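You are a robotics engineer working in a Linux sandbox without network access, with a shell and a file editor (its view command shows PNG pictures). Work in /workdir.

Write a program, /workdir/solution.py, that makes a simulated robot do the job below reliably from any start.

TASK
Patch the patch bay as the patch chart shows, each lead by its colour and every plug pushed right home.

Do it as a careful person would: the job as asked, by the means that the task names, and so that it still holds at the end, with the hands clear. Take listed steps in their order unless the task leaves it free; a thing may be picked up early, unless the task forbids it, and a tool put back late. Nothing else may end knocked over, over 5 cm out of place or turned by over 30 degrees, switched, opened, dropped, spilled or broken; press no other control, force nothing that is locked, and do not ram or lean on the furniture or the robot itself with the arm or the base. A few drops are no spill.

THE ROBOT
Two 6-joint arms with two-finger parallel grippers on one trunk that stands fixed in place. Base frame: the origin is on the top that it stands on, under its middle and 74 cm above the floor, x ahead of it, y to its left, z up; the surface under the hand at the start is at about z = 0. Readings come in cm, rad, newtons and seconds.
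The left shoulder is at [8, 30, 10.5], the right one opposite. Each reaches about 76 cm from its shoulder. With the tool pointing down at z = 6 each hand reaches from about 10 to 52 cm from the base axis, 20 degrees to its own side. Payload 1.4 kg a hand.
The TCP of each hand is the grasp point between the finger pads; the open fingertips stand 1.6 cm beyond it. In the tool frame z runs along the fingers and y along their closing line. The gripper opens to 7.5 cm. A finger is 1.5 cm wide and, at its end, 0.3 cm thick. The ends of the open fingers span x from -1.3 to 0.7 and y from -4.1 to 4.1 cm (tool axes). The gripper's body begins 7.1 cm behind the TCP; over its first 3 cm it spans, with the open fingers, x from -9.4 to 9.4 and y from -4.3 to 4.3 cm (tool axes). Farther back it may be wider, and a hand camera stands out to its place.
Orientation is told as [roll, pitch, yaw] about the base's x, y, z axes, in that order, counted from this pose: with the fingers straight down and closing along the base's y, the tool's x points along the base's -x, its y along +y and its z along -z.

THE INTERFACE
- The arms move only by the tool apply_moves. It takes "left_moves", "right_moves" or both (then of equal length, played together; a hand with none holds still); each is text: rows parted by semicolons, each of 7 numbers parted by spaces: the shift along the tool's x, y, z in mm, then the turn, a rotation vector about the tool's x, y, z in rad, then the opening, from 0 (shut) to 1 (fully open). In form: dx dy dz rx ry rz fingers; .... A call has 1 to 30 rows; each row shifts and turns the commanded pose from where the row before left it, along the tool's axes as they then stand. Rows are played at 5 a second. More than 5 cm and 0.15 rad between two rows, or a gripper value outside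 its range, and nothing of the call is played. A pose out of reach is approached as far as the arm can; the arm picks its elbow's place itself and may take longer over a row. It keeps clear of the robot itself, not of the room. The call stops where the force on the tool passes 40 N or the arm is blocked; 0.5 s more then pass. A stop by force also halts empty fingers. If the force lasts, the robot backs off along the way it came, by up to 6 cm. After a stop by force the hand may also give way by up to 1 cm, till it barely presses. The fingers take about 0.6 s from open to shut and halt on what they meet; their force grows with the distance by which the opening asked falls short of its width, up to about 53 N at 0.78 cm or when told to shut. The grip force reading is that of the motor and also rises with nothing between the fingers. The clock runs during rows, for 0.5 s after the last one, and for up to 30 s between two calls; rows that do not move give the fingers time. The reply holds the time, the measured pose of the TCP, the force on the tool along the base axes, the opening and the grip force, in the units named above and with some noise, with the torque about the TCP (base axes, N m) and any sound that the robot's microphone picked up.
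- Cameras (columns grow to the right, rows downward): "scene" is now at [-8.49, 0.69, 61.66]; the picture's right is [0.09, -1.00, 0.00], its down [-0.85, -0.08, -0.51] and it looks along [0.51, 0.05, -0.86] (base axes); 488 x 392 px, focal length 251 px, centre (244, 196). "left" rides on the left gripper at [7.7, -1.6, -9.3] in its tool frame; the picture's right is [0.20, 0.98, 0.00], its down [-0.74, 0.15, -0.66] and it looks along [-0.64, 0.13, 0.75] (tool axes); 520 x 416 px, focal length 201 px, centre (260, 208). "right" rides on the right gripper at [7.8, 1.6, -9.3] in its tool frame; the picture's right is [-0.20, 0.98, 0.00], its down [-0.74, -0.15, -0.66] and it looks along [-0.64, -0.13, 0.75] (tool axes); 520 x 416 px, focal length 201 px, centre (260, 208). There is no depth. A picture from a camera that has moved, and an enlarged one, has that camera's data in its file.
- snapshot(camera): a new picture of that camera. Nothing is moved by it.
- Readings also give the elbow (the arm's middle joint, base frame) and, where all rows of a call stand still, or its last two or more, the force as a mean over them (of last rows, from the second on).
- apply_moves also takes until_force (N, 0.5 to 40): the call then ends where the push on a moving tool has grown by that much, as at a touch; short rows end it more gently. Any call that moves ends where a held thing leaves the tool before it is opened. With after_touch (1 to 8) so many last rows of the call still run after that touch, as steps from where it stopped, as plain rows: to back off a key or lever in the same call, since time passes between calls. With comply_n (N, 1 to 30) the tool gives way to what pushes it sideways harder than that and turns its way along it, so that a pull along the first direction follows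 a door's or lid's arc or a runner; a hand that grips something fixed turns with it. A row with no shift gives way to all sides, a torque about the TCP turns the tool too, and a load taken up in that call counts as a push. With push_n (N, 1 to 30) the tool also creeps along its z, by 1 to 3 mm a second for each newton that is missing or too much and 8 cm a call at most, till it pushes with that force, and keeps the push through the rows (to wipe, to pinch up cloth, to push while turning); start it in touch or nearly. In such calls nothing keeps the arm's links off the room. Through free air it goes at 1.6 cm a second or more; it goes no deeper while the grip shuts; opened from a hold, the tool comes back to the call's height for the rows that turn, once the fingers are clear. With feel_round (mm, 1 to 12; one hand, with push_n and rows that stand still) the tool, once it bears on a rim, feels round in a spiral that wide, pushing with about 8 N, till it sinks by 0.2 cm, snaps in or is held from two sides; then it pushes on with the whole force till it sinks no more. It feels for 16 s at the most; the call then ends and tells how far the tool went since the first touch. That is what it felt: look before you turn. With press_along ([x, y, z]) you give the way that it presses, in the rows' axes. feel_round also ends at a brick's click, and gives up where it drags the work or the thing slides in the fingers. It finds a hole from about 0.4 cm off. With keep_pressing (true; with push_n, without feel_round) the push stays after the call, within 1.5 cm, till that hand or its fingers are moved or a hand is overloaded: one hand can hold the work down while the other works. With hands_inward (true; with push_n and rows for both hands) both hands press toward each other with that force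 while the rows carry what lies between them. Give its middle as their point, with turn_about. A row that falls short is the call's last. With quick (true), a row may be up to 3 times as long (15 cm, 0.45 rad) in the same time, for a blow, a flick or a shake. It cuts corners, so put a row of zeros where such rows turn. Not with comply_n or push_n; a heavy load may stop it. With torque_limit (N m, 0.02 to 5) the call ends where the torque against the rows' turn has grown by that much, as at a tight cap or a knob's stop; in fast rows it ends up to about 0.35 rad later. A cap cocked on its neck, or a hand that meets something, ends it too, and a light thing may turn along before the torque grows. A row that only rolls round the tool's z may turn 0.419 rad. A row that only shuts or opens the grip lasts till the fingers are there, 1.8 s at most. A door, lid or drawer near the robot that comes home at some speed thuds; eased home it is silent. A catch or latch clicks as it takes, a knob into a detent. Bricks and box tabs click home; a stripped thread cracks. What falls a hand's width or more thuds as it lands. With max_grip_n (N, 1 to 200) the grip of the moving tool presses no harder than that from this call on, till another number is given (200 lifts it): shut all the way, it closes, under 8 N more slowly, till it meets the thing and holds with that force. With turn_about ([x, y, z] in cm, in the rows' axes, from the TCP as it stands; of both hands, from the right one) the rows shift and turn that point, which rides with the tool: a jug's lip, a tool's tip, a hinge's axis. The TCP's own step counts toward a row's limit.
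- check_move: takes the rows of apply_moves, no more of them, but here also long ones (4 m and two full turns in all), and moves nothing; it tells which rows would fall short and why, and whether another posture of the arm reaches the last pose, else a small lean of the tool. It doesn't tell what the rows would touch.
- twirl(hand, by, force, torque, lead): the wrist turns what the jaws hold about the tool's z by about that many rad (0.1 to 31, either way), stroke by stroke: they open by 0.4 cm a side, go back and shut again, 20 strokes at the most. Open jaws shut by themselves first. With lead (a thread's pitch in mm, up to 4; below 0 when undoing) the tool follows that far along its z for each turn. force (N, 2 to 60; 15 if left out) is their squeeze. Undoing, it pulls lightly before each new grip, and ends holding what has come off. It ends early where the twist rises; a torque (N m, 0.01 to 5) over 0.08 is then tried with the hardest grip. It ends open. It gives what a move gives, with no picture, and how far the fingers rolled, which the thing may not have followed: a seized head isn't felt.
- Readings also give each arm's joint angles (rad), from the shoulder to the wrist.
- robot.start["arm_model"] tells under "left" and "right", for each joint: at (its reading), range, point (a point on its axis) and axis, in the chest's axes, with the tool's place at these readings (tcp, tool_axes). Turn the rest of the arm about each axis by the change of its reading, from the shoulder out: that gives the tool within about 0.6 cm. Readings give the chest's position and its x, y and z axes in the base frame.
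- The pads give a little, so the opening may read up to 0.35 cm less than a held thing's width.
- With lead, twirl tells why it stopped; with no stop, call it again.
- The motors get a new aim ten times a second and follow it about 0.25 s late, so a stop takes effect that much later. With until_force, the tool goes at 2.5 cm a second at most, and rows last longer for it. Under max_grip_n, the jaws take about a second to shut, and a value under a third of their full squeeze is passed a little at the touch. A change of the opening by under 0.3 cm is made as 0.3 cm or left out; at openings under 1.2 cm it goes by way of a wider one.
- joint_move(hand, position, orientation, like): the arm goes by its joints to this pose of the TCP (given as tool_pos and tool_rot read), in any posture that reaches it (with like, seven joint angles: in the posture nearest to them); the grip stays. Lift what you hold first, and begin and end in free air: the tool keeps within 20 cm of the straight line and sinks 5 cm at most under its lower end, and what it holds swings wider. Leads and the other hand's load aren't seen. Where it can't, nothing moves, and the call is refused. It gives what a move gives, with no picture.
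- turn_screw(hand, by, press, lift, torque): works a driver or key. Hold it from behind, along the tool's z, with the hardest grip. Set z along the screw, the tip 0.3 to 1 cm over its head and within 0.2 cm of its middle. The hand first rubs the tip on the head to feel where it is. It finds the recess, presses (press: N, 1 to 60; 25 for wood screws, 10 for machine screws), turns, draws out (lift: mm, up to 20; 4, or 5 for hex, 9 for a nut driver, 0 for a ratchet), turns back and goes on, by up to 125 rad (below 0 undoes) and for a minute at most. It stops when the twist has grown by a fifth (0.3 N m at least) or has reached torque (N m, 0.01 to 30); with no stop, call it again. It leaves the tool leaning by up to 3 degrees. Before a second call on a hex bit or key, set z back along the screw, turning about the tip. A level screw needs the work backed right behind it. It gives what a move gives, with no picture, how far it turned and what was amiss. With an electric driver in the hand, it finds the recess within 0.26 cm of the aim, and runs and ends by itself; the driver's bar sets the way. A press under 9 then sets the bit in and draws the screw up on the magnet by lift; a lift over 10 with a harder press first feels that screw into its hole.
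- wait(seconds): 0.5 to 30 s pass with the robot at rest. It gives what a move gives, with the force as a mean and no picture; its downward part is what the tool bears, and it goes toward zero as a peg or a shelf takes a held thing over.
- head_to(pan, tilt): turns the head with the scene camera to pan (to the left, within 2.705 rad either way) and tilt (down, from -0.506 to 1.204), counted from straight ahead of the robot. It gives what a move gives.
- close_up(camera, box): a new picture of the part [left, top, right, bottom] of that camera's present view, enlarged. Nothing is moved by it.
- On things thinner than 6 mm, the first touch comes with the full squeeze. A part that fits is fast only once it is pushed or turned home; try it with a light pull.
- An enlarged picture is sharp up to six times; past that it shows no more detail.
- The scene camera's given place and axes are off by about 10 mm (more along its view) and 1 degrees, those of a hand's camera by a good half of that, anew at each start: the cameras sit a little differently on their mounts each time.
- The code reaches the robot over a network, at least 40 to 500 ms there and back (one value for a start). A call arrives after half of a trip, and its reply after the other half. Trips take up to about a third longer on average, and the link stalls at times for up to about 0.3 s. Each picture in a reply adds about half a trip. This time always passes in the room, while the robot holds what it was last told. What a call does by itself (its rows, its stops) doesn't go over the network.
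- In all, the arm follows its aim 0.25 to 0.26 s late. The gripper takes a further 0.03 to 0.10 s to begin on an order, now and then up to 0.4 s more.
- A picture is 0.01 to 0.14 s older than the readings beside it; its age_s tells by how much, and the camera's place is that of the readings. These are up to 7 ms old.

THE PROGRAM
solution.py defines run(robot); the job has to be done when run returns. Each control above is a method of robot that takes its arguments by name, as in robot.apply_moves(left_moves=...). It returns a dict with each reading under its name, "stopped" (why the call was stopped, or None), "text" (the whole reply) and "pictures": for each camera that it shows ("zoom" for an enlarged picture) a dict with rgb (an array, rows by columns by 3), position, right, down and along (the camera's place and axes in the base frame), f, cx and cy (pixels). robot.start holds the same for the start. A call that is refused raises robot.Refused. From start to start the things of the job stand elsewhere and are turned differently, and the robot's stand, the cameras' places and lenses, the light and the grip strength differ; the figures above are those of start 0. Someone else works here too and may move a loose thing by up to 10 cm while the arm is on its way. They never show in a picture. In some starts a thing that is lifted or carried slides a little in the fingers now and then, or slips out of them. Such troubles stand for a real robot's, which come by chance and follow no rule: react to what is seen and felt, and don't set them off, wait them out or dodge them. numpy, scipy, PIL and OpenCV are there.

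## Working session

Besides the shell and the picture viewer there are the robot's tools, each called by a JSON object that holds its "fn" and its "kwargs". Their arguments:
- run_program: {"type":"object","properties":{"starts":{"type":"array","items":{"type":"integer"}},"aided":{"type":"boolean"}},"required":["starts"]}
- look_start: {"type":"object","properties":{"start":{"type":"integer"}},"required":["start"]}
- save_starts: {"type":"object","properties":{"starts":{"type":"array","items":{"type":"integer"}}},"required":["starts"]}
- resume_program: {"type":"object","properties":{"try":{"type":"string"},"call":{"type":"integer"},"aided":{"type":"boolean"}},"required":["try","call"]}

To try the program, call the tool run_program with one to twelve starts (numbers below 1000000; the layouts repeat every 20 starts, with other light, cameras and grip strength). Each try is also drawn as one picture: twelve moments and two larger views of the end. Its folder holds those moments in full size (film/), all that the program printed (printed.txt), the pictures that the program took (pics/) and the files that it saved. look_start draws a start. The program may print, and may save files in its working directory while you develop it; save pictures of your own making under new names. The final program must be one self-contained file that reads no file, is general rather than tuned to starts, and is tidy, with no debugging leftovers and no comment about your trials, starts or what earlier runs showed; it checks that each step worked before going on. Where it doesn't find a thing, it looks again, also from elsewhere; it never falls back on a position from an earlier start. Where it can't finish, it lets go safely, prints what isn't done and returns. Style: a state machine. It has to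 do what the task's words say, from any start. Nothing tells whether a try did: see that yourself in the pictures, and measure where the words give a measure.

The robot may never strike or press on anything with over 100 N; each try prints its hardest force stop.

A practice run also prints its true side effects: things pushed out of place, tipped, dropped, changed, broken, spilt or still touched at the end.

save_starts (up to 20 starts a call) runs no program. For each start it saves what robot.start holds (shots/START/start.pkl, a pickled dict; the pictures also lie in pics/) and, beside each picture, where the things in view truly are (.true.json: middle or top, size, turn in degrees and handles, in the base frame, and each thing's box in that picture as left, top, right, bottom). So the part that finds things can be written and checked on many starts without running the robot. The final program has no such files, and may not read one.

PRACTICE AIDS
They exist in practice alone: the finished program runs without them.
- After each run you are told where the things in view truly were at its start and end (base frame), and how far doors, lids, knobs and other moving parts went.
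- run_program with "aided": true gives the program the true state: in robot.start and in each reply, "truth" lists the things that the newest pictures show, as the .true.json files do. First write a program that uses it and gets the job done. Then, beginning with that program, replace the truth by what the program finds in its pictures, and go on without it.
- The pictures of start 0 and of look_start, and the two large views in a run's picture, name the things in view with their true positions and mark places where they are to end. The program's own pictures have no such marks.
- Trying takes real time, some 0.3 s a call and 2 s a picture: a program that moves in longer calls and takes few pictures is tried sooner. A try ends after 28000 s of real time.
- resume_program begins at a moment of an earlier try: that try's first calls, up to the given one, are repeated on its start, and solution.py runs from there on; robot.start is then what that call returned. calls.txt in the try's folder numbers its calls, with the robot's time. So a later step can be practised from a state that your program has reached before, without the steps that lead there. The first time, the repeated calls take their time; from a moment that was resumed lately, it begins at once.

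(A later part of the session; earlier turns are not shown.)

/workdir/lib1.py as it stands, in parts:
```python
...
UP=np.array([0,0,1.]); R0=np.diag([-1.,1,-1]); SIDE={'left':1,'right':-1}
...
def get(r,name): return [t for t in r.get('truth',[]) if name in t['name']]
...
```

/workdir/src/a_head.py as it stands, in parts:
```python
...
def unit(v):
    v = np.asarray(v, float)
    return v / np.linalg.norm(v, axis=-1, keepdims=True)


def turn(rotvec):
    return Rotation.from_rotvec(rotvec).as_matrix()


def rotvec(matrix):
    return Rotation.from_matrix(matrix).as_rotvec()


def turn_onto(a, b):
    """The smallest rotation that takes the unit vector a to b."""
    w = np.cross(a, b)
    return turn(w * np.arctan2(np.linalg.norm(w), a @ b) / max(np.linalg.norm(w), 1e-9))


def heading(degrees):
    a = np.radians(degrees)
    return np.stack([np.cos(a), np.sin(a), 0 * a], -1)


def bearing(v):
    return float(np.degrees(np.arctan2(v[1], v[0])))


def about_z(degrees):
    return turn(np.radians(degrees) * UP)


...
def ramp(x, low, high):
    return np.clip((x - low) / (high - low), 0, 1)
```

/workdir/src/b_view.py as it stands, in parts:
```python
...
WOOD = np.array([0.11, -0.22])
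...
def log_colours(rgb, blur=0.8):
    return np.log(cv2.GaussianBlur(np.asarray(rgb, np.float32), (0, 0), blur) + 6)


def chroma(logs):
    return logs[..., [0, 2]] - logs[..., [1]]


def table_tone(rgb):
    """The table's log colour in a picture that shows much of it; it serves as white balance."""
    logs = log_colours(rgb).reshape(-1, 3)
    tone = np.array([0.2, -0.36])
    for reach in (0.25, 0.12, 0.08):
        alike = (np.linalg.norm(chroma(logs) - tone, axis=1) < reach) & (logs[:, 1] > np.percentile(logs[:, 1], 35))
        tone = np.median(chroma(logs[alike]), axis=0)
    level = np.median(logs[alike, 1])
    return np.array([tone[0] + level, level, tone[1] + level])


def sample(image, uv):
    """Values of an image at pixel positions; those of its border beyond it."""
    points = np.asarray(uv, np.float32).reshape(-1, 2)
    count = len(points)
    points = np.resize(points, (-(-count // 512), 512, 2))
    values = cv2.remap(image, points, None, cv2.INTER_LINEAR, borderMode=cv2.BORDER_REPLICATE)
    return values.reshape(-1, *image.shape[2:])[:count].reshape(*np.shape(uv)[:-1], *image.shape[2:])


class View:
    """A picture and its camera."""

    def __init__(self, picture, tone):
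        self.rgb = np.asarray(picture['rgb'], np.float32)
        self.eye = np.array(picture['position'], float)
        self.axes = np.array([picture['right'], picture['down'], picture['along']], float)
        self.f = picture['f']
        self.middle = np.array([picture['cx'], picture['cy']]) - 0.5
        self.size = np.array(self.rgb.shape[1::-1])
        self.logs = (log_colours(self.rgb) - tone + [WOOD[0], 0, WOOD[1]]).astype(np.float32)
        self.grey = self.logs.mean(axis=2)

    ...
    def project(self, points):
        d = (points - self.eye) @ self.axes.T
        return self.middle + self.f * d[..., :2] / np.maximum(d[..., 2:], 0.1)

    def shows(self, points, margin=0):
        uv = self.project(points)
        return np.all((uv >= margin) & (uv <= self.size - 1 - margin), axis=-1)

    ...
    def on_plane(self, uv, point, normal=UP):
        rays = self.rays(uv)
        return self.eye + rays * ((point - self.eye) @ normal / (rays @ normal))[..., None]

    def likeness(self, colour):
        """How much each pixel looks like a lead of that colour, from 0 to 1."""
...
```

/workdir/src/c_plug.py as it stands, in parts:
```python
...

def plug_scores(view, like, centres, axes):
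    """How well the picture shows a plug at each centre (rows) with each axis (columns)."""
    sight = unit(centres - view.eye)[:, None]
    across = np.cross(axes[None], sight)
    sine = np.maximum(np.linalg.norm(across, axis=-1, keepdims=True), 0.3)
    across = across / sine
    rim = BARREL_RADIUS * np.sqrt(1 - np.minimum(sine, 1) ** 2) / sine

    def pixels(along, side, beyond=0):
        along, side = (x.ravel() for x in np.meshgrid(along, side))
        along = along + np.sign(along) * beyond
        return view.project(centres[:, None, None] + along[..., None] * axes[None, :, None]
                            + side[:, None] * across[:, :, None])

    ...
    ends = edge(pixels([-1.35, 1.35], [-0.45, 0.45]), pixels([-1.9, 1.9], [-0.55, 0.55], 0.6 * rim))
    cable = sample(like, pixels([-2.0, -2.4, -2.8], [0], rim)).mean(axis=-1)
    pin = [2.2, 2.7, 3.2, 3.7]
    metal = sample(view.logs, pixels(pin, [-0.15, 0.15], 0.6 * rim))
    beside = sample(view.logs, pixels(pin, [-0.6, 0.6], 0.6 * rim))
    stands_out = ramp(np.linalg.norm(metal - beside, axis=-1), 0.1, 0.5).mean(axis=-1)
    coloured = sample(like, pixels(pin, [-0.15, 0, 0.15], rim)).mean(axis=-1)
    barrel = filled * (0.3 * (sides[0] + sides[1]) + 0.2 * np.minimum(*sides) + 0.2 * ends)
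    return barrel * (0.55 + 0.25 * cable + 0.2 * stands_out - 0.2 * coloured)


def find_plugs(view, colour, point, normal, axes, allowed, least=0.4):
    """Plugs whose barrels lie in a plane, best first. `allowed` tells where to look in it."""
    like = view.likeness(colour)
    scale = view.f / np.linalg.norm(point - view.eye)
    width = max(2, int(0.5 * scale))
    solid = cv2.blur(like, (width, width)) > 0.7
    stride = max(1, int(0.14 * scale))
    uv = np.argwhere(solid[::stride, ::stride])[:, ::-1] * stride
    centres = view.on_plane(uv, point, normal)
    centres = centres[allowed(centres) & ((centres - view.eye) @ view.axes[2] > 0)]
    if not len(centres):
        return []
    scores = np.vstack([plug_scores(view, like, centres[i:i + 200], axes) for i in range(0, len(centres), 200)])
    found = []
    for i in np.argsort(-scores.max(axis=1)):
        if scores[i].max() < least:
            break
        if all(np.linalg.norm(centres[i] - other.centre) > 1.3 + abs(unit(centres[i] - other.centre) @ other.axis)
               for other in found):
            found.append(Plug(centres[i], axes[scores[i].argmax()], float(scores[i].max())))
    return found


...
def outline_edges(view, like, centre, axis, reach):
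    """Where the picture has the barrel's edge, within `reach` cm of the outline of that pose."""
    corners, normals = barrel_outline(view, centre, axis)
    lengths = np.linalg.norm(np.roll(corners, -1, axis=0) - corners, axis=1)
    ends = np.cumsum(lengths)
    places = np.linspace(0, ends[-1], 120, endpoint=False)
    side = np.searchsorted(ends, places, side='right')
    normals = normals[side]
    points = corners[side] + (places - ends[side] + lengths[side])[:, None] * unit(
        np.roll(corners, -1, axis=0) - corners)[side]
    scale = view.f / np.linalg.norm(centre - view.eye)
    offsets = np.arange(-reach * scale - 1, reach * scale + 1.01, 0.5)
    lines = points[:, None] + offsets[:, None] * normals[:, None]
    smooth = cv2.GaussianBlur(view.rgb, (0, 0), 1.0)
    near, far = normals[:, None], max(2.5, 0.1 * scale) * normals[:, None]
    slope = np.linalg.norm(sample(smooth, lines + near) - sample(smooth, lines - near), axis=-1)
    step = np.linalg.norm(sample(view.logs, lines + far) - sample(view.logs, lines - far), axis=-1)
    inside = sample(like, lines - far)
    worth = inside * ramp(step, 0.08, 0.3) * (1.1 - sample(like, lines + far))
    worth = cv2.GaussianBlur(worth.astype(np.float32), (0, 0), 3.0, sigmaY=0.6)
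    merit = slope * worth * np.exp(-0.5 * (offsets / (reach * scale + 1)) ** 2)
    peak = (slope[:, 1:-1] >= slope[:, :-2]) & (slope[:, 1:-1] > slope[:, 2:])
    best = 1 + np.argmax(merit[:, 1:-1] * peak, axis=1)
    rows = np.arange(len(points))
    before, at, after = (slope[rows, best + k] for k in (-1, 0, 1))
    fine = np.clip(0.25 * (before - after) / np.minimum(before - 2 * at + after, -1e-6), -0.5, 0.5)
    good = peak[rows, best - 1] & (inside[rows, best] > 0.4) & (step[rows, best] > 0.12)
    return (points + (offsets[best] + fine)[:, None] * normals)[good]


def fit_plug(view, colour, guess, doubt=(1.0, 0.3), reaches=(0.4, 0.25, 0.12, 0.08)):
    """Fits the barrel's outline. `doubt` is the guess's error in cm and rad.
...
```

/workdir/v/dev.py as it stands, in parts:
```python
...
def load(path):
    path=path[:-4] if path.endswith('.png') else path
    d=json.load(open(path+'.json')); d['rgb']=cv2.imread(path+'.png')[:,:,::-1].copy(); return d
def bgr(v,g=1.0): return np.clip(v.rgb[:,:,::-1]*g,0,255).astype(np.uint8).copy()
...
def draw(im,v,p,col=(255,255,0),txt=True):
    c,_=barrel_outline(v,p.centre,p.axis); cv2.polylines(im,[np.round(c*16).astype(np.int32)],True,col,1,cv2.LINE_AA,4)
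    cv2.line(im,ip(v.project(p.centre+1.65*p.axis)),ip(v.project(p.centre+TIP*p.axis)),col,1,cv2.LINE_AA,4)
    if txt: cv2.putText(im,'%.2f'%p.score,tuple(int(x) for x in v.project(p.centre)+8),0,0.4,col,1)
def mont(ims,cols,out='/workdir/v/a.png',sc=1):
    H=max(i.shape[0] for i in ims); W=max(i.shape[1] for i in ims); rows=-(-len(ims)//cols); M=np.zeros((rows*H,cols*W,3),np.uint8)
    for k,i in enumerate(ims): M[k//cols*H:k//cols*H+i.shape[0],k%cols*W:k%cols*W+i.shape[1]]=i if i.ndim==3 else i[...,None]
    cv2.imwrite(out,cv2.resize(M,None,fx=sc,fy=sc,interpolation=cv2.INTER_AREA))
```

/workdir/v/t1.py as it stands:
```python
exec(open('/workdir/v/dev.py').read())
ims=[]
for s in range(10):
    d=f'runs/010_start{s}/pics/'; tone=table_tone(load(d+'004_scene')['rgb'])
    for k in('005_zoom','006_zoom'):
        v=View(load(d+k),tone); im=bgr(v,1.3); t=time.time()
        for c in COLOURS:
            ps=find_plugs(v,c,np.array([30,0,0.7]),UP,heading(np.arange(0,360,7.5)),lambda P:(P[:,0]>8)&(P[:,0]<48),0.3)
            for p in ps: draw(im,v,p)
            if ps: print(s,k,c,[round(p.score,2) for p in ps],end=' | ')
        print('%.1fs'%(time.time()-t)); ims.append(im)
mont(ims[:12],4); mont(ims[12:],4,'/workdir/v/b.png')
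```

View /workdir/v/a.png

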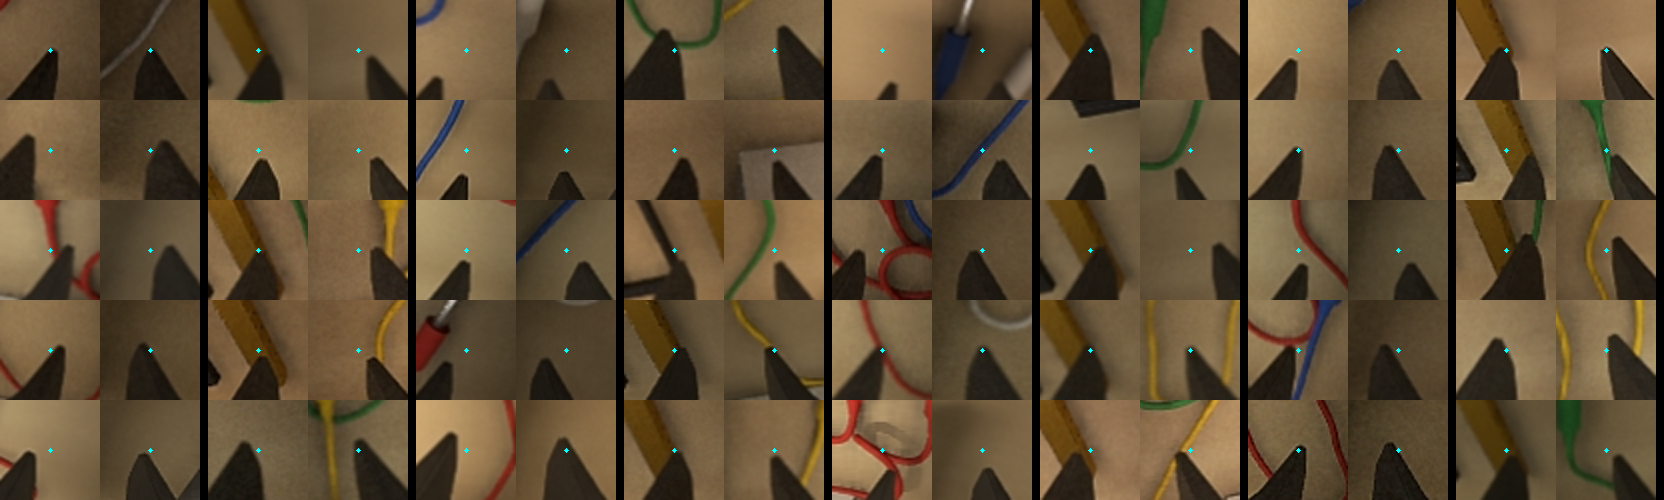

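```bash
cd /workdir; python3 - <<'EOF'
s=open('src/b_view.py').read()
a=s.index('def table_tone'); b=s.index('def sample')
s=s[:a]+s[b:]
s=s.replace("def __init__(self, picture, tone):","def __init__(self, picture, tone=0.0):")
s=s.replace("(log_colours(self.rgb) - tone + [WOOD[0], 0, WOOD[1]])","(log_colours(self.rgb) - tone)")
s=s.rstrip('\n')+'''


def white_balance(picture):
    """The log colour of a grey as bright as the table, from a picture that shows the table."""
    view = View(picture)
    spots = np.mgrid[12:42:0.5, -36:36:0.5, 0:1].reshape(3, -1).T
    logs = sample(view.logs, view.project(spots[view.shows(spots)]))
    logs = logs[(np.linalg.norm(chroma(logs) - [0.2, -0.4], axis=1) < 0.22) & (logs[:, 1] > np.median(logs[:, 1]) - 0.3)]
    red, blue = np.median(chroma(logs), axis=0) - WOOD
    return np.median(logs[:, 1]) + np.array([red, 0, blue])


'''
open('src/b_view.py','w').write(s)
s=open('src/c_plug.py').read()
s=s.replace("def plug_scores(view, like, centres, axes):","def plug_scores(view, like, centres, axes, apart):")
s=s.replace('''with each axis (columns)."""''','''with each axis (columns).

    `apart` is how far a background of the plug's own colour counts against it.
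    """''')
s=s.replace('''    return barrel * (0.55 + 0.25 * cable + 0.2 * stands_out - 0.2 * coloured)''','''    around = [sample(like, pixels(body, [-1.15, 1.15])).mean(axis=-1),
              sample(like, pixels([-2.4, -2.9], [-0.6, 0.6], rim)).mean(axis=-1)]
    alone = (1 - apart * around[0]) * (1 - apart * around[1])
    return barrel * alone * (0.55 + 0.25 * cable + 0.2 * stands_out - 0.2 * coloured)''')
s=s.replace("allowed, least=0.4):","allowed, least=0.4, apart=0.7):").replace("centres[i:i + 200], axes) for i in","centres[i:i + 200], axes, apart)\n                        for i in")
open('src/c_plug.py','w').write(s)
s=open('v/t1.py').read()
s=s.replace("tone=table_tone(load(d+'004_scene')['rgb'])","F=sorted(glob.glob(d+'0*_zoom.png')); tone=white_balance(load(sorted(glob.glob(d+'*_scene.png'))[-1])); print(tone)").replace("for k in('005_zoom','006_zoom'):","for k in F[:2]:").replace("load(d+k)","load(k)").replace("print(s,k,c,","print(s,c,")
open('v/t1.py','w').write(s)
EOF
python3 v/t1.py
```

```text
[4.81 4.7  4.55]
0 red [0.99, 0.97] | 0 blue [0.96, 0.95] | 0 white [0.83, 0.8, 0.3] | 5.8s
0 yellow [0.92, 0.92, 0.37, 0.34] | 0 green [0.93, 0.91] | 0 white [0.33] | 4.6s
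[4.81 4.71 4.6 ]
1 red [0.95, 0.94] | 1 blue [0.94, 0.93] | 1 white [0.76, 0.75] | 2.6s
1 yellow [0.95, 0.93, 0.45, 0.43, 0.33] | 1 green [0.94, 0.93] | 4.8s
[4.86 4.76 4.64]
2 red [0.94, 0.93] | 2 blue [0.87, 0.78] | 2 white [0.79, 0.79] | 3.5s
2 yellow [0.94, 0.9, 0.45, 0.44] | 2 green [0.89, 0.87] | 4.0s
[4.99 4.89 4.79]
3 red [0.96, 0.95, 0.34] | 3 blue [0.99, 0.99] | 3 white [0.8, 0.77] | 3.6s
3 yellow [0.94, 0.94, 0.42, 0.41, 0.35] | 3 green [0.97, 0.96] | 4.3s
[4.91 4.84 4.71]
4 red [0.95, 0.91] | 4 blue [0.94, 0.89] | 4 white [0.82, 0.81] | 3.7s
4 yellow [0.91, 0.9, 0.44, 0.43] | 4 green [0.92, 0.92] | 4 white [0.31] | 5.0s
[4.91 4.84 4.69]
5 red [1.0, 0.99] | 5 blue [0.95, 0.95] | 5 white [0.82, 0.8] | 5.1s
5 yellow [0.97, 0.96, 0.46, 0.41, 0.31] | 5 green [0.88, 0.87] | 5 white [0.33] | 6.0s
[4.83 4.77 4.65]
6 red [0.96, 0.94] | 6 blue [0.95, 0.93] | 6 white [0.8, 0.77] | 6.3s
6 yellow [0.9, 0.89, 0.52, 0.51, 0.39] | 6 green [0.96, 0.88] | 3.5s
[4.97 4.91 4.8 ]
7 red [1.0, 0.99] | 7 blue [0.92, 0.92] | 7 white [0.64, 0.6] | 4.4s
7 yellow [0.95, 0.91, 0.44, 0.36] | 7 green [0.91, 0.9] | 4.1s
[5.11 5.02 4.89]
8 red [0.96, 0.93] | 8 blue [0.92, 0.91] | 8 white [0.59, 0.57] | 4.5s
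8 yellow [0.91, 0.9, 0.47, 0.42] | 8 green [0.92, 0.91] | 3.7s
[4.93 4.85 4.72]
9 red [0.98, 0.95] | 9 blue [0.97, 0.96] | 9 white [0.83, 0.81] | 4.7s
9 yellow [0.99, 0.98, 0.42, 0.37] | 9 green [0.94, 0.93] | 3.4s
```

View /workdir/v/a.png

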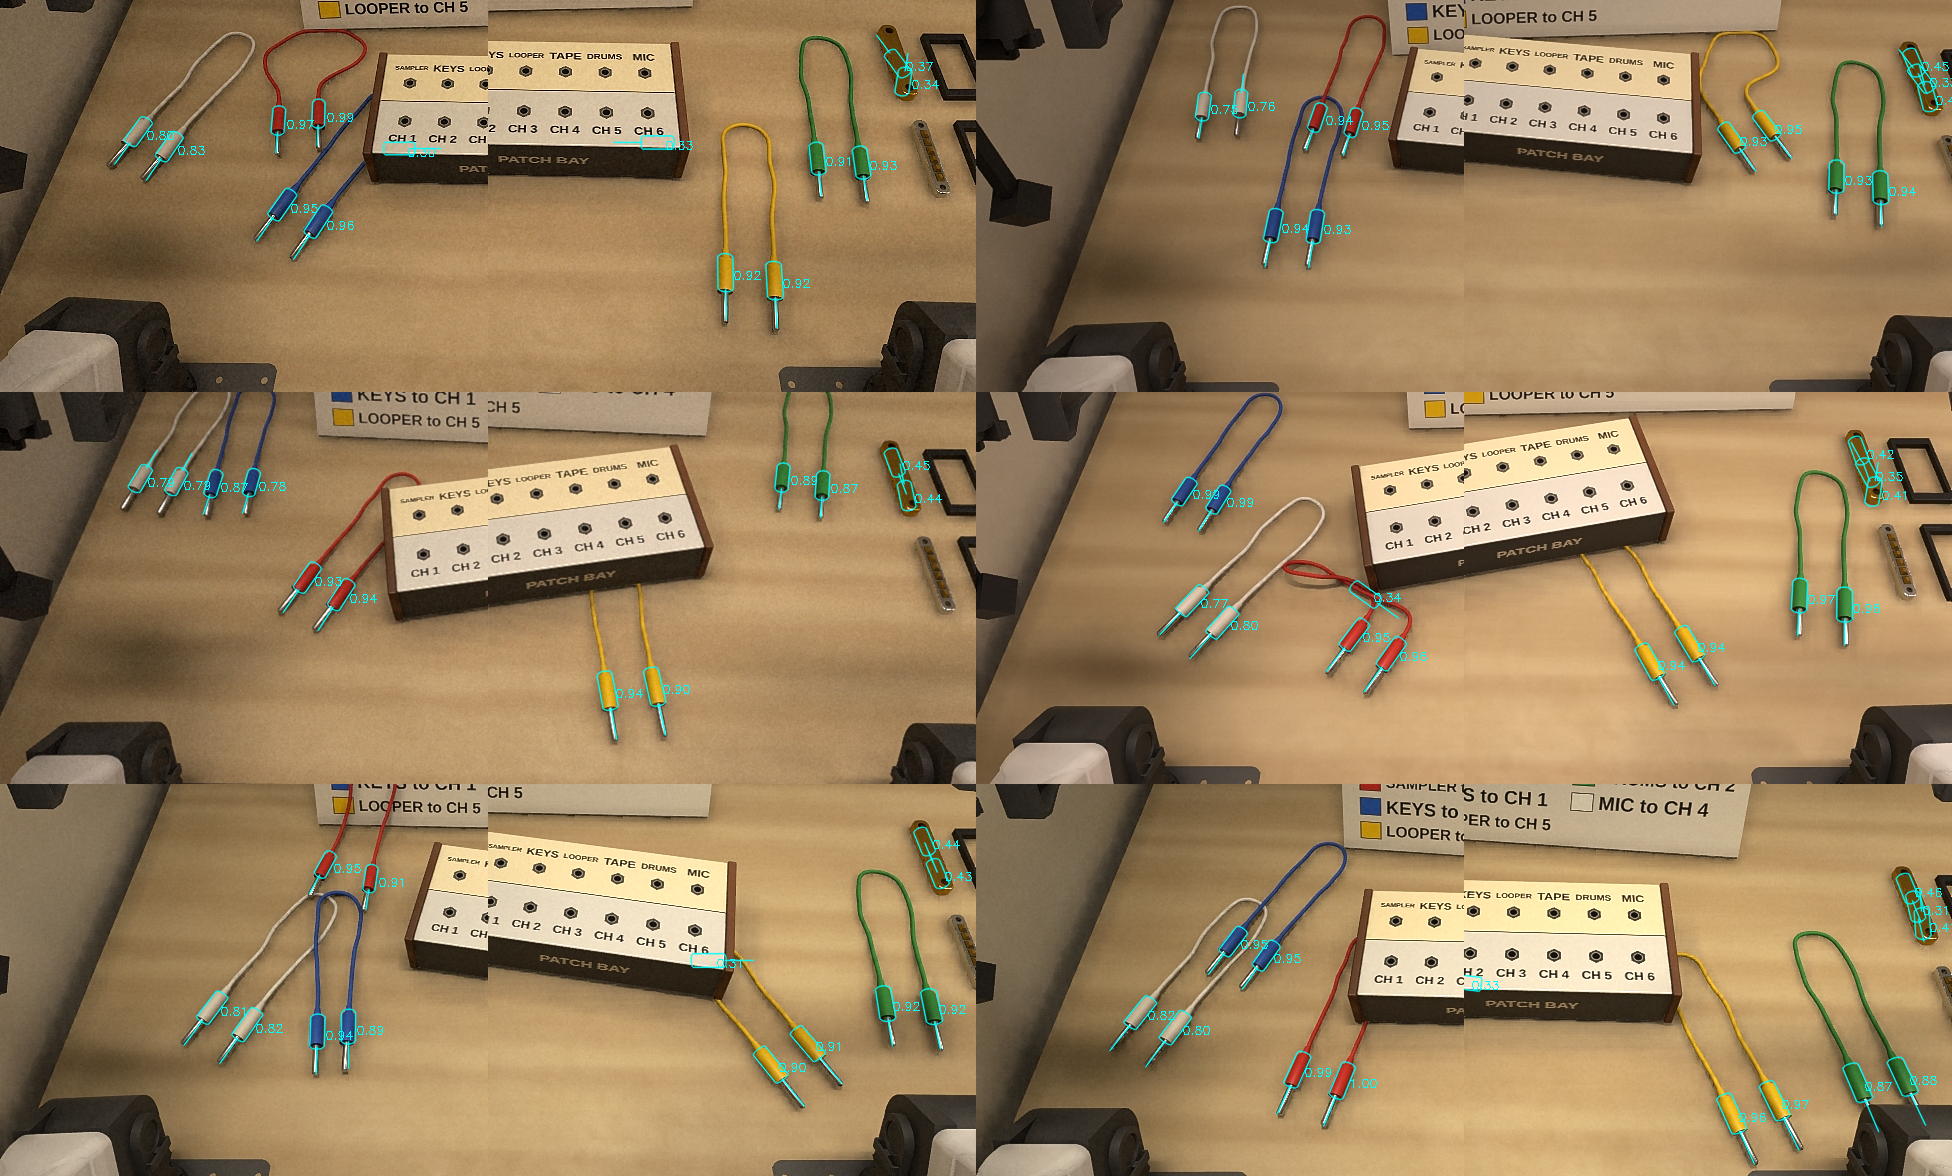

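```bash
cd /workdir; python3 - <<'EOF'
s=open('src/c_plug.py').read()
s=s.replace('''    around = [''','''    ahead, behind = (sample(like, pixels([s], np.linspace(-1.2, 1.2, 9), rim)).max(axis=-1) for s in (5.5, -5.5))
    around = [''')
s=s.replace("(0.55 + 0.25 * cable + 0.2 * stands_out - 0.2 * coloured)","(0.55 + 0.2 * cable + 0.17 * stands_out - 0.2 * coloured + 0.08 * (behind - ahead))")
s=s.replace("    solid = cv2.blur(like, (width, width)) > 0.7\n","    solid = (cv2.blur(like, (width, width)) > 0.7) & (apart * cv2.blur(like, (7 * width, 7 * width)) < 0.5)\n")
open('src/c_plug.py','w').write(s)
EOF
cat > v/t2.py <<'EOF'
exec(open('/workdir/v/dev.py').read())
d='runs/016_start0/pics/'; ims=[]
def toolpose(v,hand):
    st=pickle.load(open('shots/0/start.pkl','rb')); P=np.array(st[hand+'_tool_pos']); R=Rotation.from_euler('xyz',st[hand+'_tool_rot']).as_matrix()@np.diag([-1,1,-1.])
    v0=View(st['pictures'][hand]); Q=v.axes.T@v0.axes; return v.eye+Q@(P-v0.eye),Q@R
tone={h:white_balance(load(d+'000_'+h)) for h in('left','right')}
for k in('004_right','005_zoom','008_right','009_zoom'):
    v=View(load(d+k),tone['right']); im=bgr(v,1.5); t=time.time()
    for p in find_plugs(v,'green',np.array([29,-27,0.7]),UP,heading(np.arange(0,360,7.5)),lambda P:np.linalg.norm(P-[29,-27,0],axis=1)<10,0.3):
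        f=fit_plug(v,'green',p); draw(im,v,f); print(k,p,f,time.time()-t)
    ims.append(im)
for k in('024_zoom','029_zoom','040_zoom','051_zoom','054_zoom','064_zoom','067_zoom','077_zoom','081_zoom','091_zoom','094_zoom','104_zoom','107_zoom'):
    v=View(load(d+k),tone['left']); im=bgr(v,1.5); t=time.time(); P,R=toolpose(v,'left')
    c0=np.array([21.5,-6.5,15.6]) if k<'03' else P+R@[0.5,0,0.65]; a0=R@[0.5,0,0.866]; n=unit(np.cross(np.cross(a0,c0-v.eye),a0))
    ps=find_plugs(v,'green',c0,n,np.array([turn(n*np.radians(a))@a0 for a in range(-15,16,5)]),lambda X:np.linalg.norm(X-c0,axis=1)<2.5,0.2,0)
    f=fit_plug(v,'green',ps[0]); draw(im,v,f); a=R.T@f.axis
    for q in outline_edges(v,v.likeness('green'),f.centre,f.axis,0.08): im[int(round(q[1])),int(round(q[0]))]=(0,0,255)
    print(k,'%.2f %.2f'%(ps[0].score,f.score),R.T@(f.centre-P),'ang %.1f %.1f'%(np.degrees(np.arctan2(a[0],a[2])),np.degrees(np.arcsin(a[1]))),'tip',R.T@(f.centre+TIP*f.axis-P),'f',v.f,'%.1fs'%(time.time()-t)); ims.append(im)
mont(ims[:8],4)
EOF
python3 v/t2.py
```

```text
004_right Plug(centre=array([ 30.07, -27.07,   0.7 ]), axis=array([-0.99,  0.13,  0.  ]), score=0.7922702431678772) Plug(centre=array([ 30.87, -27.18,  -0.34]), axis=array([-0.98,  0.11,  0.19]), score=0.7333333333333333) 0.2514774799346924
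004_right Plug(centre=array([ 29.66, -31.48,   0.7 ]), axis=array([-0.99,  0.13,  0.  ]), score=0.4629698097705841) Plug(centre=array([ 29.94, -31.66,  -0.12]), axis=array([-1.  ,  0.1 ,  0.02]), score=0.5583333333333333) 0.30785584449768066
005_zoom Plug(centre=array([ 30.3 , -26.99,   0.7 ]), axis=array([-0.99,  0.13,  0.  ]), score=0.9524962902069092) Plug(centre=array([ 31.15, -27.25,  -0.57]), axis=array([-0.95,  0.11,  0.28]), score=0.8166666666666667) 0.20446157455444336
005_zoom Plug(centre=array([ 29.6 , -31.34,   0.7 ]), axis=array([-0.99,  0.13,  0.  ]), score=0.5268706679344177) Plug(centre=array([ 30.37, -31.9 ,  -0.59]), axis=array([-0.99,  0.1 ,  0.03]), score=0.5833333333333334) 0.2565755844116211
008_right Plug(centre=array([ 30.3 , -27.13,   0.7 ]), axis=array([-0.99,  0.13,  0.  ]), score=0.3739343285560608) Plug(centre=array([ 30.3 , -27.01,   0.51]), axis=array([-0.99,  0.11,  0.05]), score=0.325) 0.1795945167541504
009_zoom Plug(centre=array([ 30.24, -27.17,   0.7 ]), axis=array([-0.99,  0.13,  0.  ]), score=0.6144770383834839) Plug(centre=array([ 30.45, -27.11,   0.31]), axis=array([-1.  ,  0.08, -0.  ]), score=0.4666666666666667) 0.09425163269042969
024_zoom 0.91 0.82 [-3.98  0.21  4.2 ] ang 35.8 -4.3 tip [-1.27 -0.14  7.96] f 728.7 0.1s
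029_zoom 0.94 0.87 [0.09 0.23 0.75] ang 22.6 -1.8 tip [1.87 0.09 5.04] f 531.7 0.1s
040_zoom 0.86 0.57 [-0.03  0.18  0.84] ang 32.7 -1.5 tip [2.48 0.07 4.75] f 527.0 0.1sTraceback (most recent call last):
  File "/workdir/v/t2.py", line 17, in <module>
    for q in outline_edges(v,v.likeness('green'),f.centre,f.axis,0.08): im[int(round(q[1])),int(round(q[0]))]=(0,0,255)
                                                                        ~~^^^^^^^^^^^^^^^^^^^^^^^^^^^^^^^^^^^
IndexError: index 495 is out of bounds for axis 0 with size 416
```

View /workdir/v/a.png

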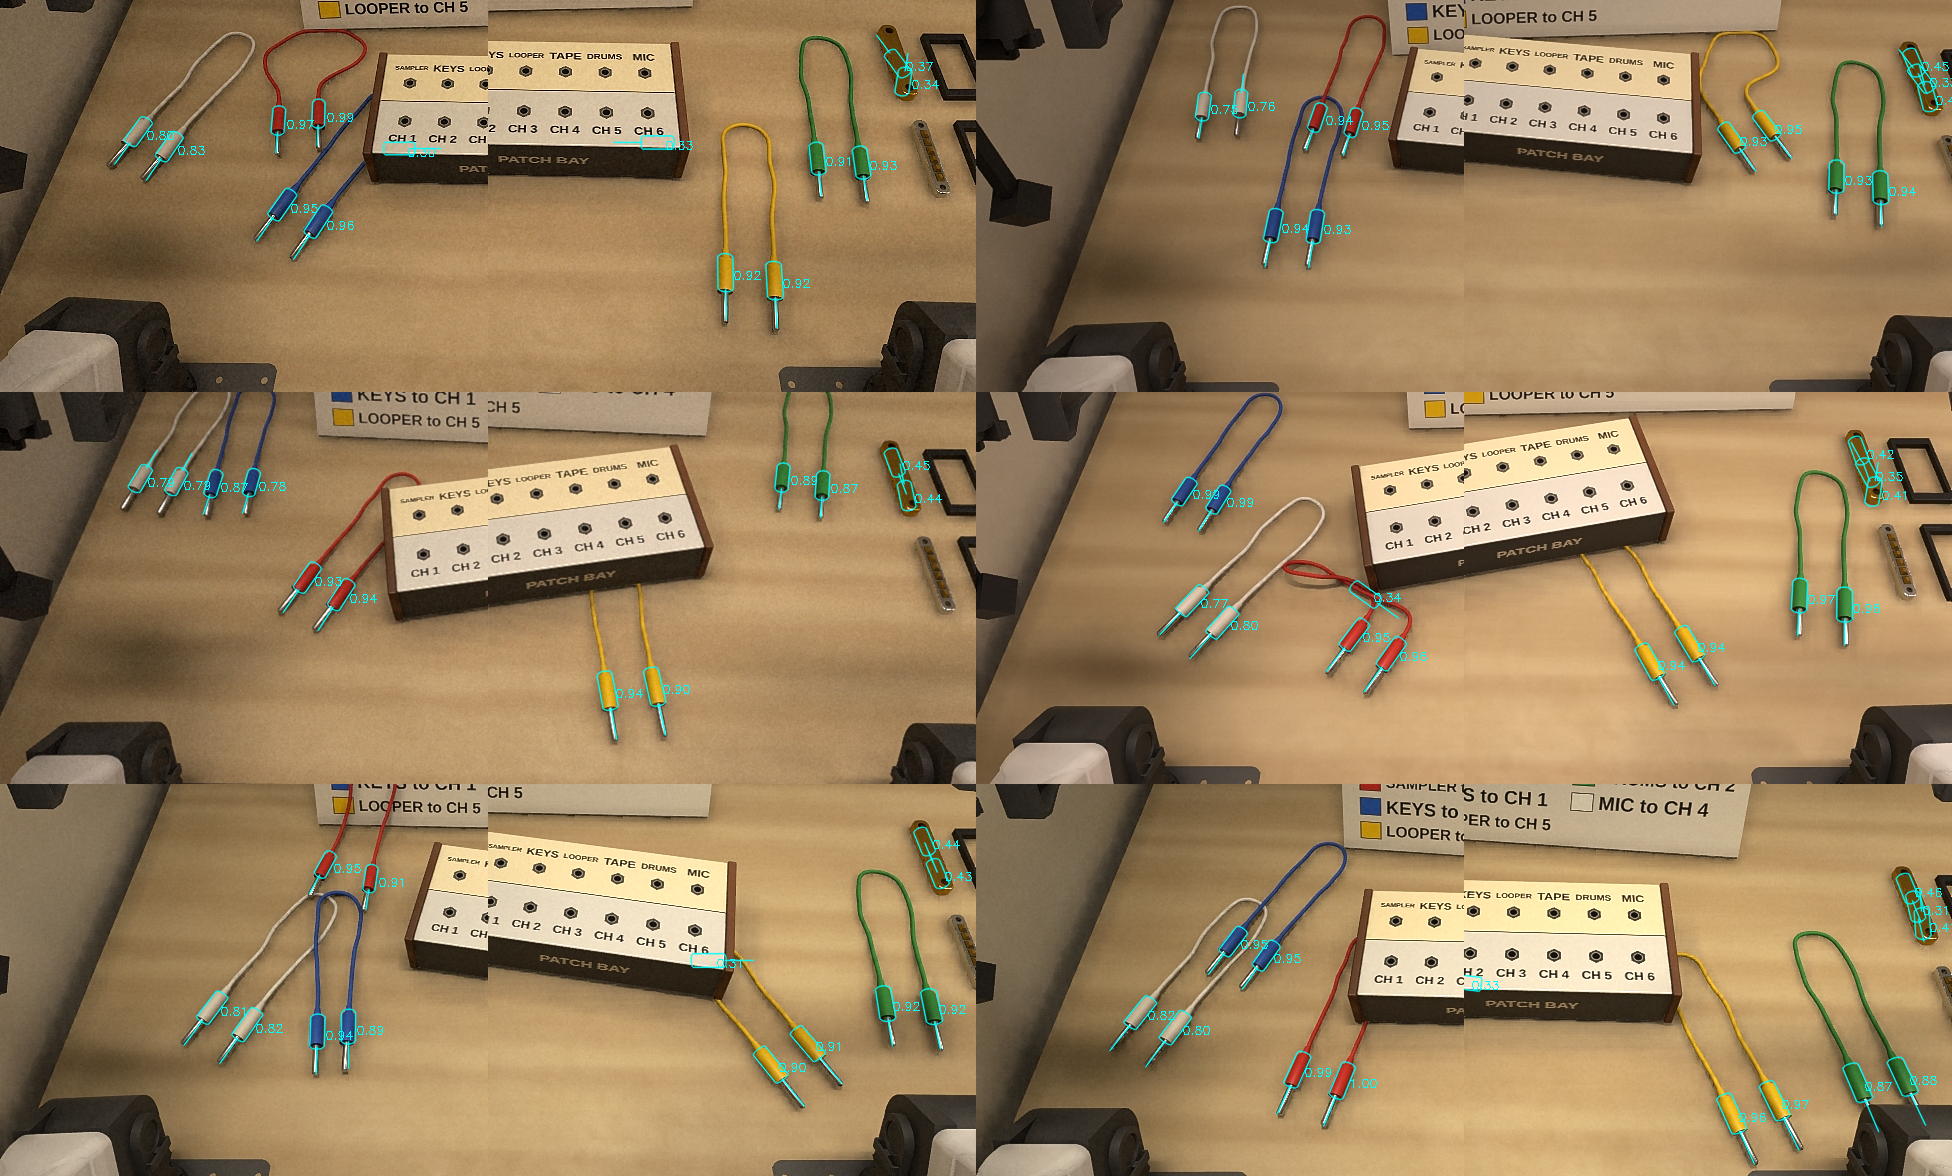

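```bash
cd /workdir; python3 - <<'EOF'
s=open('src/c_plug.py').read()
s=s.replace("    return (points + (offsets[best] + fine)[:, None] * normals)[good]","    edges = points + (offsets[best] + fine)[:, None] * normals\n    return edges[good & np.all((edges > 3) & (edges < view.size - 4), axis=1)]")
open('src/c_plug.py','w').write(s)
s=open('v/t2.py').read()
s=s.replace("mont(ims[:8],4)","mont([cv2.resize(i[60:400,160:360],None,fx=2,fy=2,interpolation=cv2.INTER_NEAREST) for i in (ims[1],ims[4],ims[5],ims[6])],4)").replace(",'051_zoom','054_zoom','064_zoom','067_zoom','077_zoom','081_zoom','091_zoom','094_zoom','104_zoom','107_zoom'","")
open('v/t2.py','w').write(s)
EOF
rm v/a.png; python3 v/t2.py | tail -3
```

```text
024_zoom 0.91 0.82 [-3.98  0.21  4.2 ] ang 35.8 -4.3 tip [-1.27 -0.14  7.96] f 728.7 0.1s
029_zoom 0.94 0.87 [0.09 0.23 0.75] ang 22.6 -1.8 tip [1.87 0.09 5.04] f 531.7 0.1s
040_zoom 0.86 0.57 [-0.03  0.18  0.84] ang 32.7 -1.5 tip [2.48 0.07 4.75] f 527.0 0.1s
```

View /workdir/v/a.png

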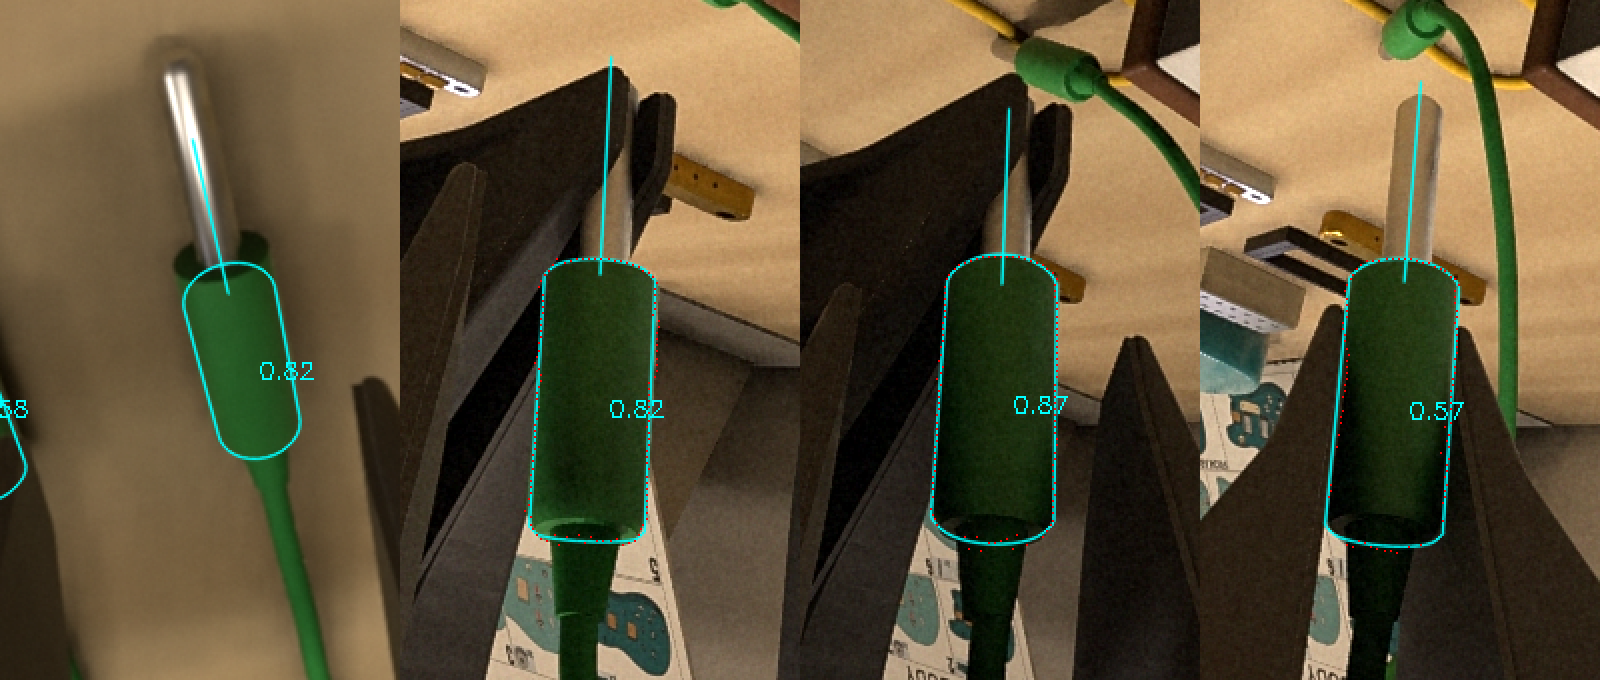

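```bash
cd /workdir; cat > src/d_bay.py <<'EOF'
# ---------------------------------------------------------------- the bay

PRINT_HALF, PRINT_SCALE = np.array([7.5, 14.5]), 16
# Patches of the panel that are matched one by one, as (x, y, half height, half width): jacks, then labels.
JACK_PATCHES = [(x, y, 1.0, 1.0) for x, y, _ in JACKS.reshape(-1, 3)]
LABEL_PATCHES = [(x + 2.0 * np.sign(x), y, 0.875, 1.875) for x, y, _ in JACKS.reshape(-1, 3)]


def plane_points(half, scale):
    """The points of a plane that the pixels of its top view show: rows run along -x, columns along -y."""
    x, y = (h - (np.arange(round(2 * h * scale)) + 0.5) / scale for h in half)
    return np.dstack([*np.meshgrid(x, y, indexing='ij'), np.zeros((len(x), len(y)))])


def top_view(view, image, pose, half, scale):
    """An image resampled on a plane, and where the picture covers it."""
    points = pose.p + plane_points(half, scale) @ pose.R.T
    return sample(image, view.project(points)), view.shows(points)


def blank_print():
    """A stand-in for the panel's print: a light plate with dark jacks."""
    points = plane_points(PRINT_HALF, PRINT_SCALE)
    away = np.linalg.norm(points[:, :, None] - JACKS.reshape(-1, 3), axis=-1).min(axis=-1)
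    outside = np.any(np.abs(points[..., :2]) > BAY_HALF - [0, 0.9], axis=-1)
    return cv2.GaussianBlur((-0.8 * (away < 0.62) - 1.0 * (away < 0.35) - 0.8 * outside).astype(np.float32), (0, 0), 1)


def detail(image, scale):
    """The marks of a top view, without its shading, at four pixels a cm."""
    marks = np.clip(image - cv2.GaussianBlur(image, (0, 0), 0.9 * scale), -0.5, 0.15)
    marks = cv2.GaussianBlur(marks, (0, 0), 0.2 * scale) - cv2.GaussianBlur(marks, (0, 0), 0.9 * scale)
    return cv2.resize(marks, None, fx=4 / scale, fy=4 / scale, interpolation=cv2.INTER_AREA)


def search_panel(view, print_, poses, reach):
    """Rough poses of the panel, best first: each given pose, shifted in its plane to where it fits."""
    wanted = detail(print_, PRINT_SCALE)
    found = []
    for pose in poses:
        flat, covered = top_view(view, view.grey, pose, PRINT_HALF + reach, 8)
        fit = cv2.matchTemplate(detail(flat, 8) * covered[::2, ::2], wanted, cv2.TM_CCORR)
        shift = reach - np.array(np.unravel_index(fit.argmax(), fit.shape)) / 4
        found.append((fit.max(), Pose(pose.p + pose.R[:, :2] @ shift, pose.R)))
    return [pose for _, pose in sorted(found, key=lambda item: -item[0])]


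def match_patches(view, print_, patches, pose, reach):
    """Points of the panel, the pixels that show them and how well they match."""
    flat, covered = top_view(view, view.grey, pose, PRINT_HALF + reach, PRINT_SCALE)
    slack = round(reach * PRINT_SCALE)
    points, seen, worths = [], [], []
    for x, y, *half in patches:
        top, left = np.round((PRINT_HALF - [x, y] - half) * PRINT_SCALE).astype(int)
        rows, columns = np.round(2 * np.array(half) * PRINT_SCALE).astype(int)
        window = np.s_[top:top + rows + 2 * slack, left:left + columns + 2 * slack]
        if covered[window].mean() < 0.85:
            continue
        fit = cv2.matchTemplate(flat[window], print_[top:top + rows, left:left + columns], cv2.TM_CCOEFF_NORMED)
        i, j = np.unravel_index(fit.argmax(), fit.shape)
        if fit[i, j] > 0.55 and 0 < min(i, j) and max(i, j) < 2 * slack:
            fine = [0.5 * (a - c) / (a - 2 * b + c - 1e-9) for a, b, c in (fit[i - 1:i + 2, j], fit[i, j - 1:j + 2])]
            points.append([x, y, 0])
            seen.append([*([x, y] + (slack - np.add((i, j), fine)) / PRINT_SCALE), 0])
            worths.append(fit[i, j])
    seen = pose.p + np.reshape(seen, (-1, 3)) @ pose.R.T
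    return np.reshape(points, (-1, 3)), view.project(seen), np.array(worths)


def fit_panel(view, print_, patches, guess, doubt):
    """The panel's pose and the summed worth of the patches that agree with it."""
    def pose(x):
        return Pose(guess.p + x[:3], turn(x[3:]) @ guess.R)

    def misses(x):
        return view.project(pose(x).p + points @ pose(x).R.T) - pixels

    def residuals(x):
        return np.r_[(2.5 * weights * np.arctan(misses(x) / noise)).ravel(), x / np.repeat(doubt, 3)]

    x = np.zeros(6)
    for reach in (1.25, 0.75, 0.375, 0.375):
        points, pixels, worths = match_patches(view, print_, patches, pose(x), reach)
        if len(points) < 4:
            return guess, 0.0
        weights = ramp(worths, 0.4, 0.85)[:, None]
        scale = view.f / np.linalg.norm(pose(x).p + points @ pose(x).R.T - view.eye, axis=1, keepdims=True)
        for noise in (0.5 * reach * scale, 0.16 * reach * scale):
            x = least_squares(residuals, x, x_scale=np.repeat([1, 0.05], 3), max_nfev=20).x
    agree = np.linalg.norm(misses(x) / scale, axis=1) < 0.08
    return pose(x), float(worths[agree].sum())


def locate_panel(view, print_, poses, reach, doubt, patches=JACK_PATCHES + LABEL_PATCHES):
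    fits = [fit_panel(view, print_, patches, guess, doubt) for guess in search_panel(view, print_, poses, reach)[:3]]
    return max(fits, key=lambda fit: fit[1])


EOF
cat > v/t3.py <<'EOF'
exec(open('/workdir/v/dev.py').read())
for s in range(20):
    T=json.load(open(f'shots/{s}/pics/000_scene.true.json'))['things']
    print(s,[(t['name'][6:],t['centre'],t.get('yaw'),t.get('tilt'),t.get('foot_top_z'),t.get('size')) for t in T if 'patch' in t['name']])
ims=[]
for s in range(10):
    d=f'runs/010_start{s}/pics/'; F=sorted(glob.glob(d+'0*_zoom.png')); sc=load(sorted(glob.glob(d+'*_scene.png'))[-1]); tone=white_balance(sc)
    T=json.load(open(f'runs/010_start{s}/truth.json')); T=T if isinstance(T,list) else T['things']
    v=View(sc,tone); t=time.time()
    g=search_panel(v,blank_print(),[Pose(np.array([32,0,PANEL_Z]),about_z(a)) for a in range(-45,46,3)],16)[0]
    z=View(load(F[2]),tone); P,w=locate_panel(z,blank_print(),[Pose(g.p,about_z(a)@g.R) for a in(-3,0,3)],2,(2,0.03),JACK_PATCHES)
    tb=[t for t in T if t['name']=='patch bay'][0]; c=np.array(tb['centre']); c[2]=PANEL_Z
    Q=turn_onto(P.R[:,2],UP); p1=z.eye+Q@(P.p-z.eye); p1[2]=PANEL_Z
    p2=z.on_plane(z.project(P.p),UP*PANEL_Z)
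    print(s,'%.1f'%w,'raw',P.p-c,'level',p1-c,'ray',p2-c,'yaw %.1f'%(bearing(P.R[:,0])-tb['yaw']-90),'tilt',np.degrees(rotvec(Q)),'%.1fs'%(time.time()-t),z.f)
    pr=top_view(z,z.grey,P,PRINT_HALF,PRINT_SCALE)[0]; im=np.clip(np.exp(pr)*130,0,255).astype(np.uint8)
    for x,y,a,b in JACK_PATCHES+LABEL_PATCHES: cv2.rectangle(im,(int((14.5-y-b)*16),int((7.5-x-a)*16)),(int((14.5-y+b)*16),int((7.5-x+a)*16)),255,1)
    ims.append(im)
    if s==0: np.save('v/print0.npy',pr)
mont(ims[:4],2)
EOF
rm -f v/a.png; python3 v/t3.py
```

```text
0 []
1 []
2 []
3 []
4 []
5 []
6 []
7 []
8 []
9 []
10 []
11 []
12 []
13 []
14 []
15 []
16 []
17 []
18 []
19 []
0 11.4 raw [1.83 0.17 2.13] level [0.61 0.15 0.  ] ray [ 3.56  0.18 -0.  ] yaw -0.2 tilt [-0.02  1.27  0.  ] 1.1s 936.7
1 11.5 raw [ 1.13 -1.36 -0.39] level [ 0.26 -1.05  0.  ] ray [ 0.81 -1.33  0.  ] yaw 0.2 tilt [0.31 0.86 0.  ] 1.1s 941.1
2 11.4 raw [-0.29 -0.28  0.77] level [-0.49 -0.3   0.  ] ray [ 0.29 -0.3  -0.  ] yaw 0.3 tilt [-0.02  0.21  0.  ] 1.1s 941.4
3 11.5 raw [1.55 0.09 0.27] level [ 0.31 -0.19  0.  ] ray [ 1.77  0.08 -0.  ] yaw -0.1 tilt [-0.28  1.25  0.  ] 1.0s 939.9Traceback (most recent call last):
  File "/workdir/v/t3.py", line 12, in <module>
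    tb=[t for t in T if t['name']=='patch bay'][0]; c=np.array(tb['centre']); c[2]=PANEL_Z
       ~~~~~~~~~~~~~~~~~~~~~~~~~~~~~~~~~~~~~~~~^^^
IndexError: list index out of range
```

View /workdir/v/a.png

```text
The path /workdir/v/a.png does not exist. Please provide a valid path.
```

```bash
cd /workdir; python3 - <<'EOF'
import json
for s in range(10):
    T=json.load(open(f'runs/010_start{s}/truth.json')); T=T if isinstance(T,list) else T['things']
    print(s,[{k:v for k,v in t.items() if k!='box'} for t in T if 'patch' in t['name'] or 'wall' in t['name']])
print({t['name'] for s in range(20) for t in json.load(open(f'shots/{s}/pics/000_scene.true.json'))['things']})
s=open('v/t3.py').read()
s=s.replace("tb=[t for t in T if t['name']=='patch bay'][0]","tb=([t for t in T if t['name']=='patch bay']+[dict(centre=[0,0,0.],yaw=-90)])[0]").replace("for s in range(20):","for s in []:")
open('v/t3.py','w').write(s)
EOF
python3 v/t3.py | tail -6
```

```text
0 [{'name': 'patch bay', 'centre': [34.7, 0.1, 3.0], 'size': [27.6, 13.4, 5.9], 'yaw': -91.0, 'tilt': 0, 'foot_top_z': [0.0, 5.9]}]
1 [{'name': 'patch bay', 'centre': [37.6, -3.2, 3.0], 'size': [27.6, 13.4, 5.9], 'yaw': -97.0, 'tilt': 0, 'foot_top_z': [0.0, 5.9]}]
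2 [{'name': 'patch bay', 'centre': [34.5, -0.9, 3.0], 'size': [27.6, 13.4, 5.9], 'yaw': -81.0, 'tilt': 0, 'foot_top_z': [0.0, 5.9]}]
3 [{'name': 'patch bay', 'centre': [36.7, -0.4, 3.0], 'size': [27.6, 13.4, 5.9], 'yaw': -78.0, 'tilt': 0, 'foot_top_z': [0.0, 5.9]}]
4 []
5 []
6 [{'name': 'patch bay', 'centre': [24.5, 10.4, 3.0], 'size': [27.6, 13.4, 5.9], 'yaw': -75.0, 'tilt': 0, 'foot_top_z': [0.0, 5.9]}]
7 [{'name': 'patch bay', 'centre': [38.3, 0.5, 3.0], 'size': [27.6, 13.4, 5.9], 'yaw': -105.0, 'tilt': 0, 'foot_top_z': [0.0, 5.9]}]
8 [{'name': 'patch bay', 'centre': [37.4, 1.3, 3.0], 'size': [27.6, 13.4, 5.9], 'yaw': -79.0, 'tilt': 0, 'foot_top_z': [0.0, 5.9]}]
9 [{'name': 'patch bay', 'centre': [30.2, 7.1, 3.0], 'size': [27.6, 13.4, 5.9], 'yaw': -78.0, 'tilt': 0, 'foot_top_z': [0.0, 5.9]}]
{'green lead', 'yellow lead', 'guitar bridge', 'red plug', 'white lead', 'green plug', 'yellow plug', 'tailpiece', 'blue lead', 'white plug', 'pickup ring', 'red lead', 'blue plug'}
4 11.4 raw [34.8  -4.54  1.09] level [34.37 -4.69  0.  ] ray [35.65 -4.64  0.  ] yaw -9.8 tilt [-0.15  0.45  0.  ] 1.0s 944.0
5 11.2 raw [31.07 -0.98  0.07] level [31.61 -1.55  0.  ] ray [31.12 -0.98 -0.  ] yaw -1.3 tilt [-0.57 -0.54  0.  ] 1.0s 942.1
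6 8.5 raw [ 1.4  -0.32 -0.75] level [ 0.71 -0.18  0.  ] ray [ 0.96 -0.46  0.  ] yaw -1.1 tilt [0.14 0.69 0.  ] 1.1s 939.9
7 11.5 raw [ 1.52 -0.59 -1.07] level [ 0.6  -0.37  0.  ] ray [ 0.63 -0.59 -0.  ] yaw 0.6 tilt [0.23 0.91 0.  ] 1.2s 939.0
8 11.4 raw [-0.31 -0.17  0.12] level [-1.07 -0.04  0.  ] ray [-0.21 -0.17 -0.  ] yaw -0.6 tilt [0.13 0.77 0.  ] 1.1s 947.4
9 9.3 raw [-1.13  0.56  0.91] level [-1.34  0.54  0.  ] ray [-0.53  0.69 -0.  ] yaw 0.1 tilt [-0.03  0.21  0.  ] 1.1s 939.3
```

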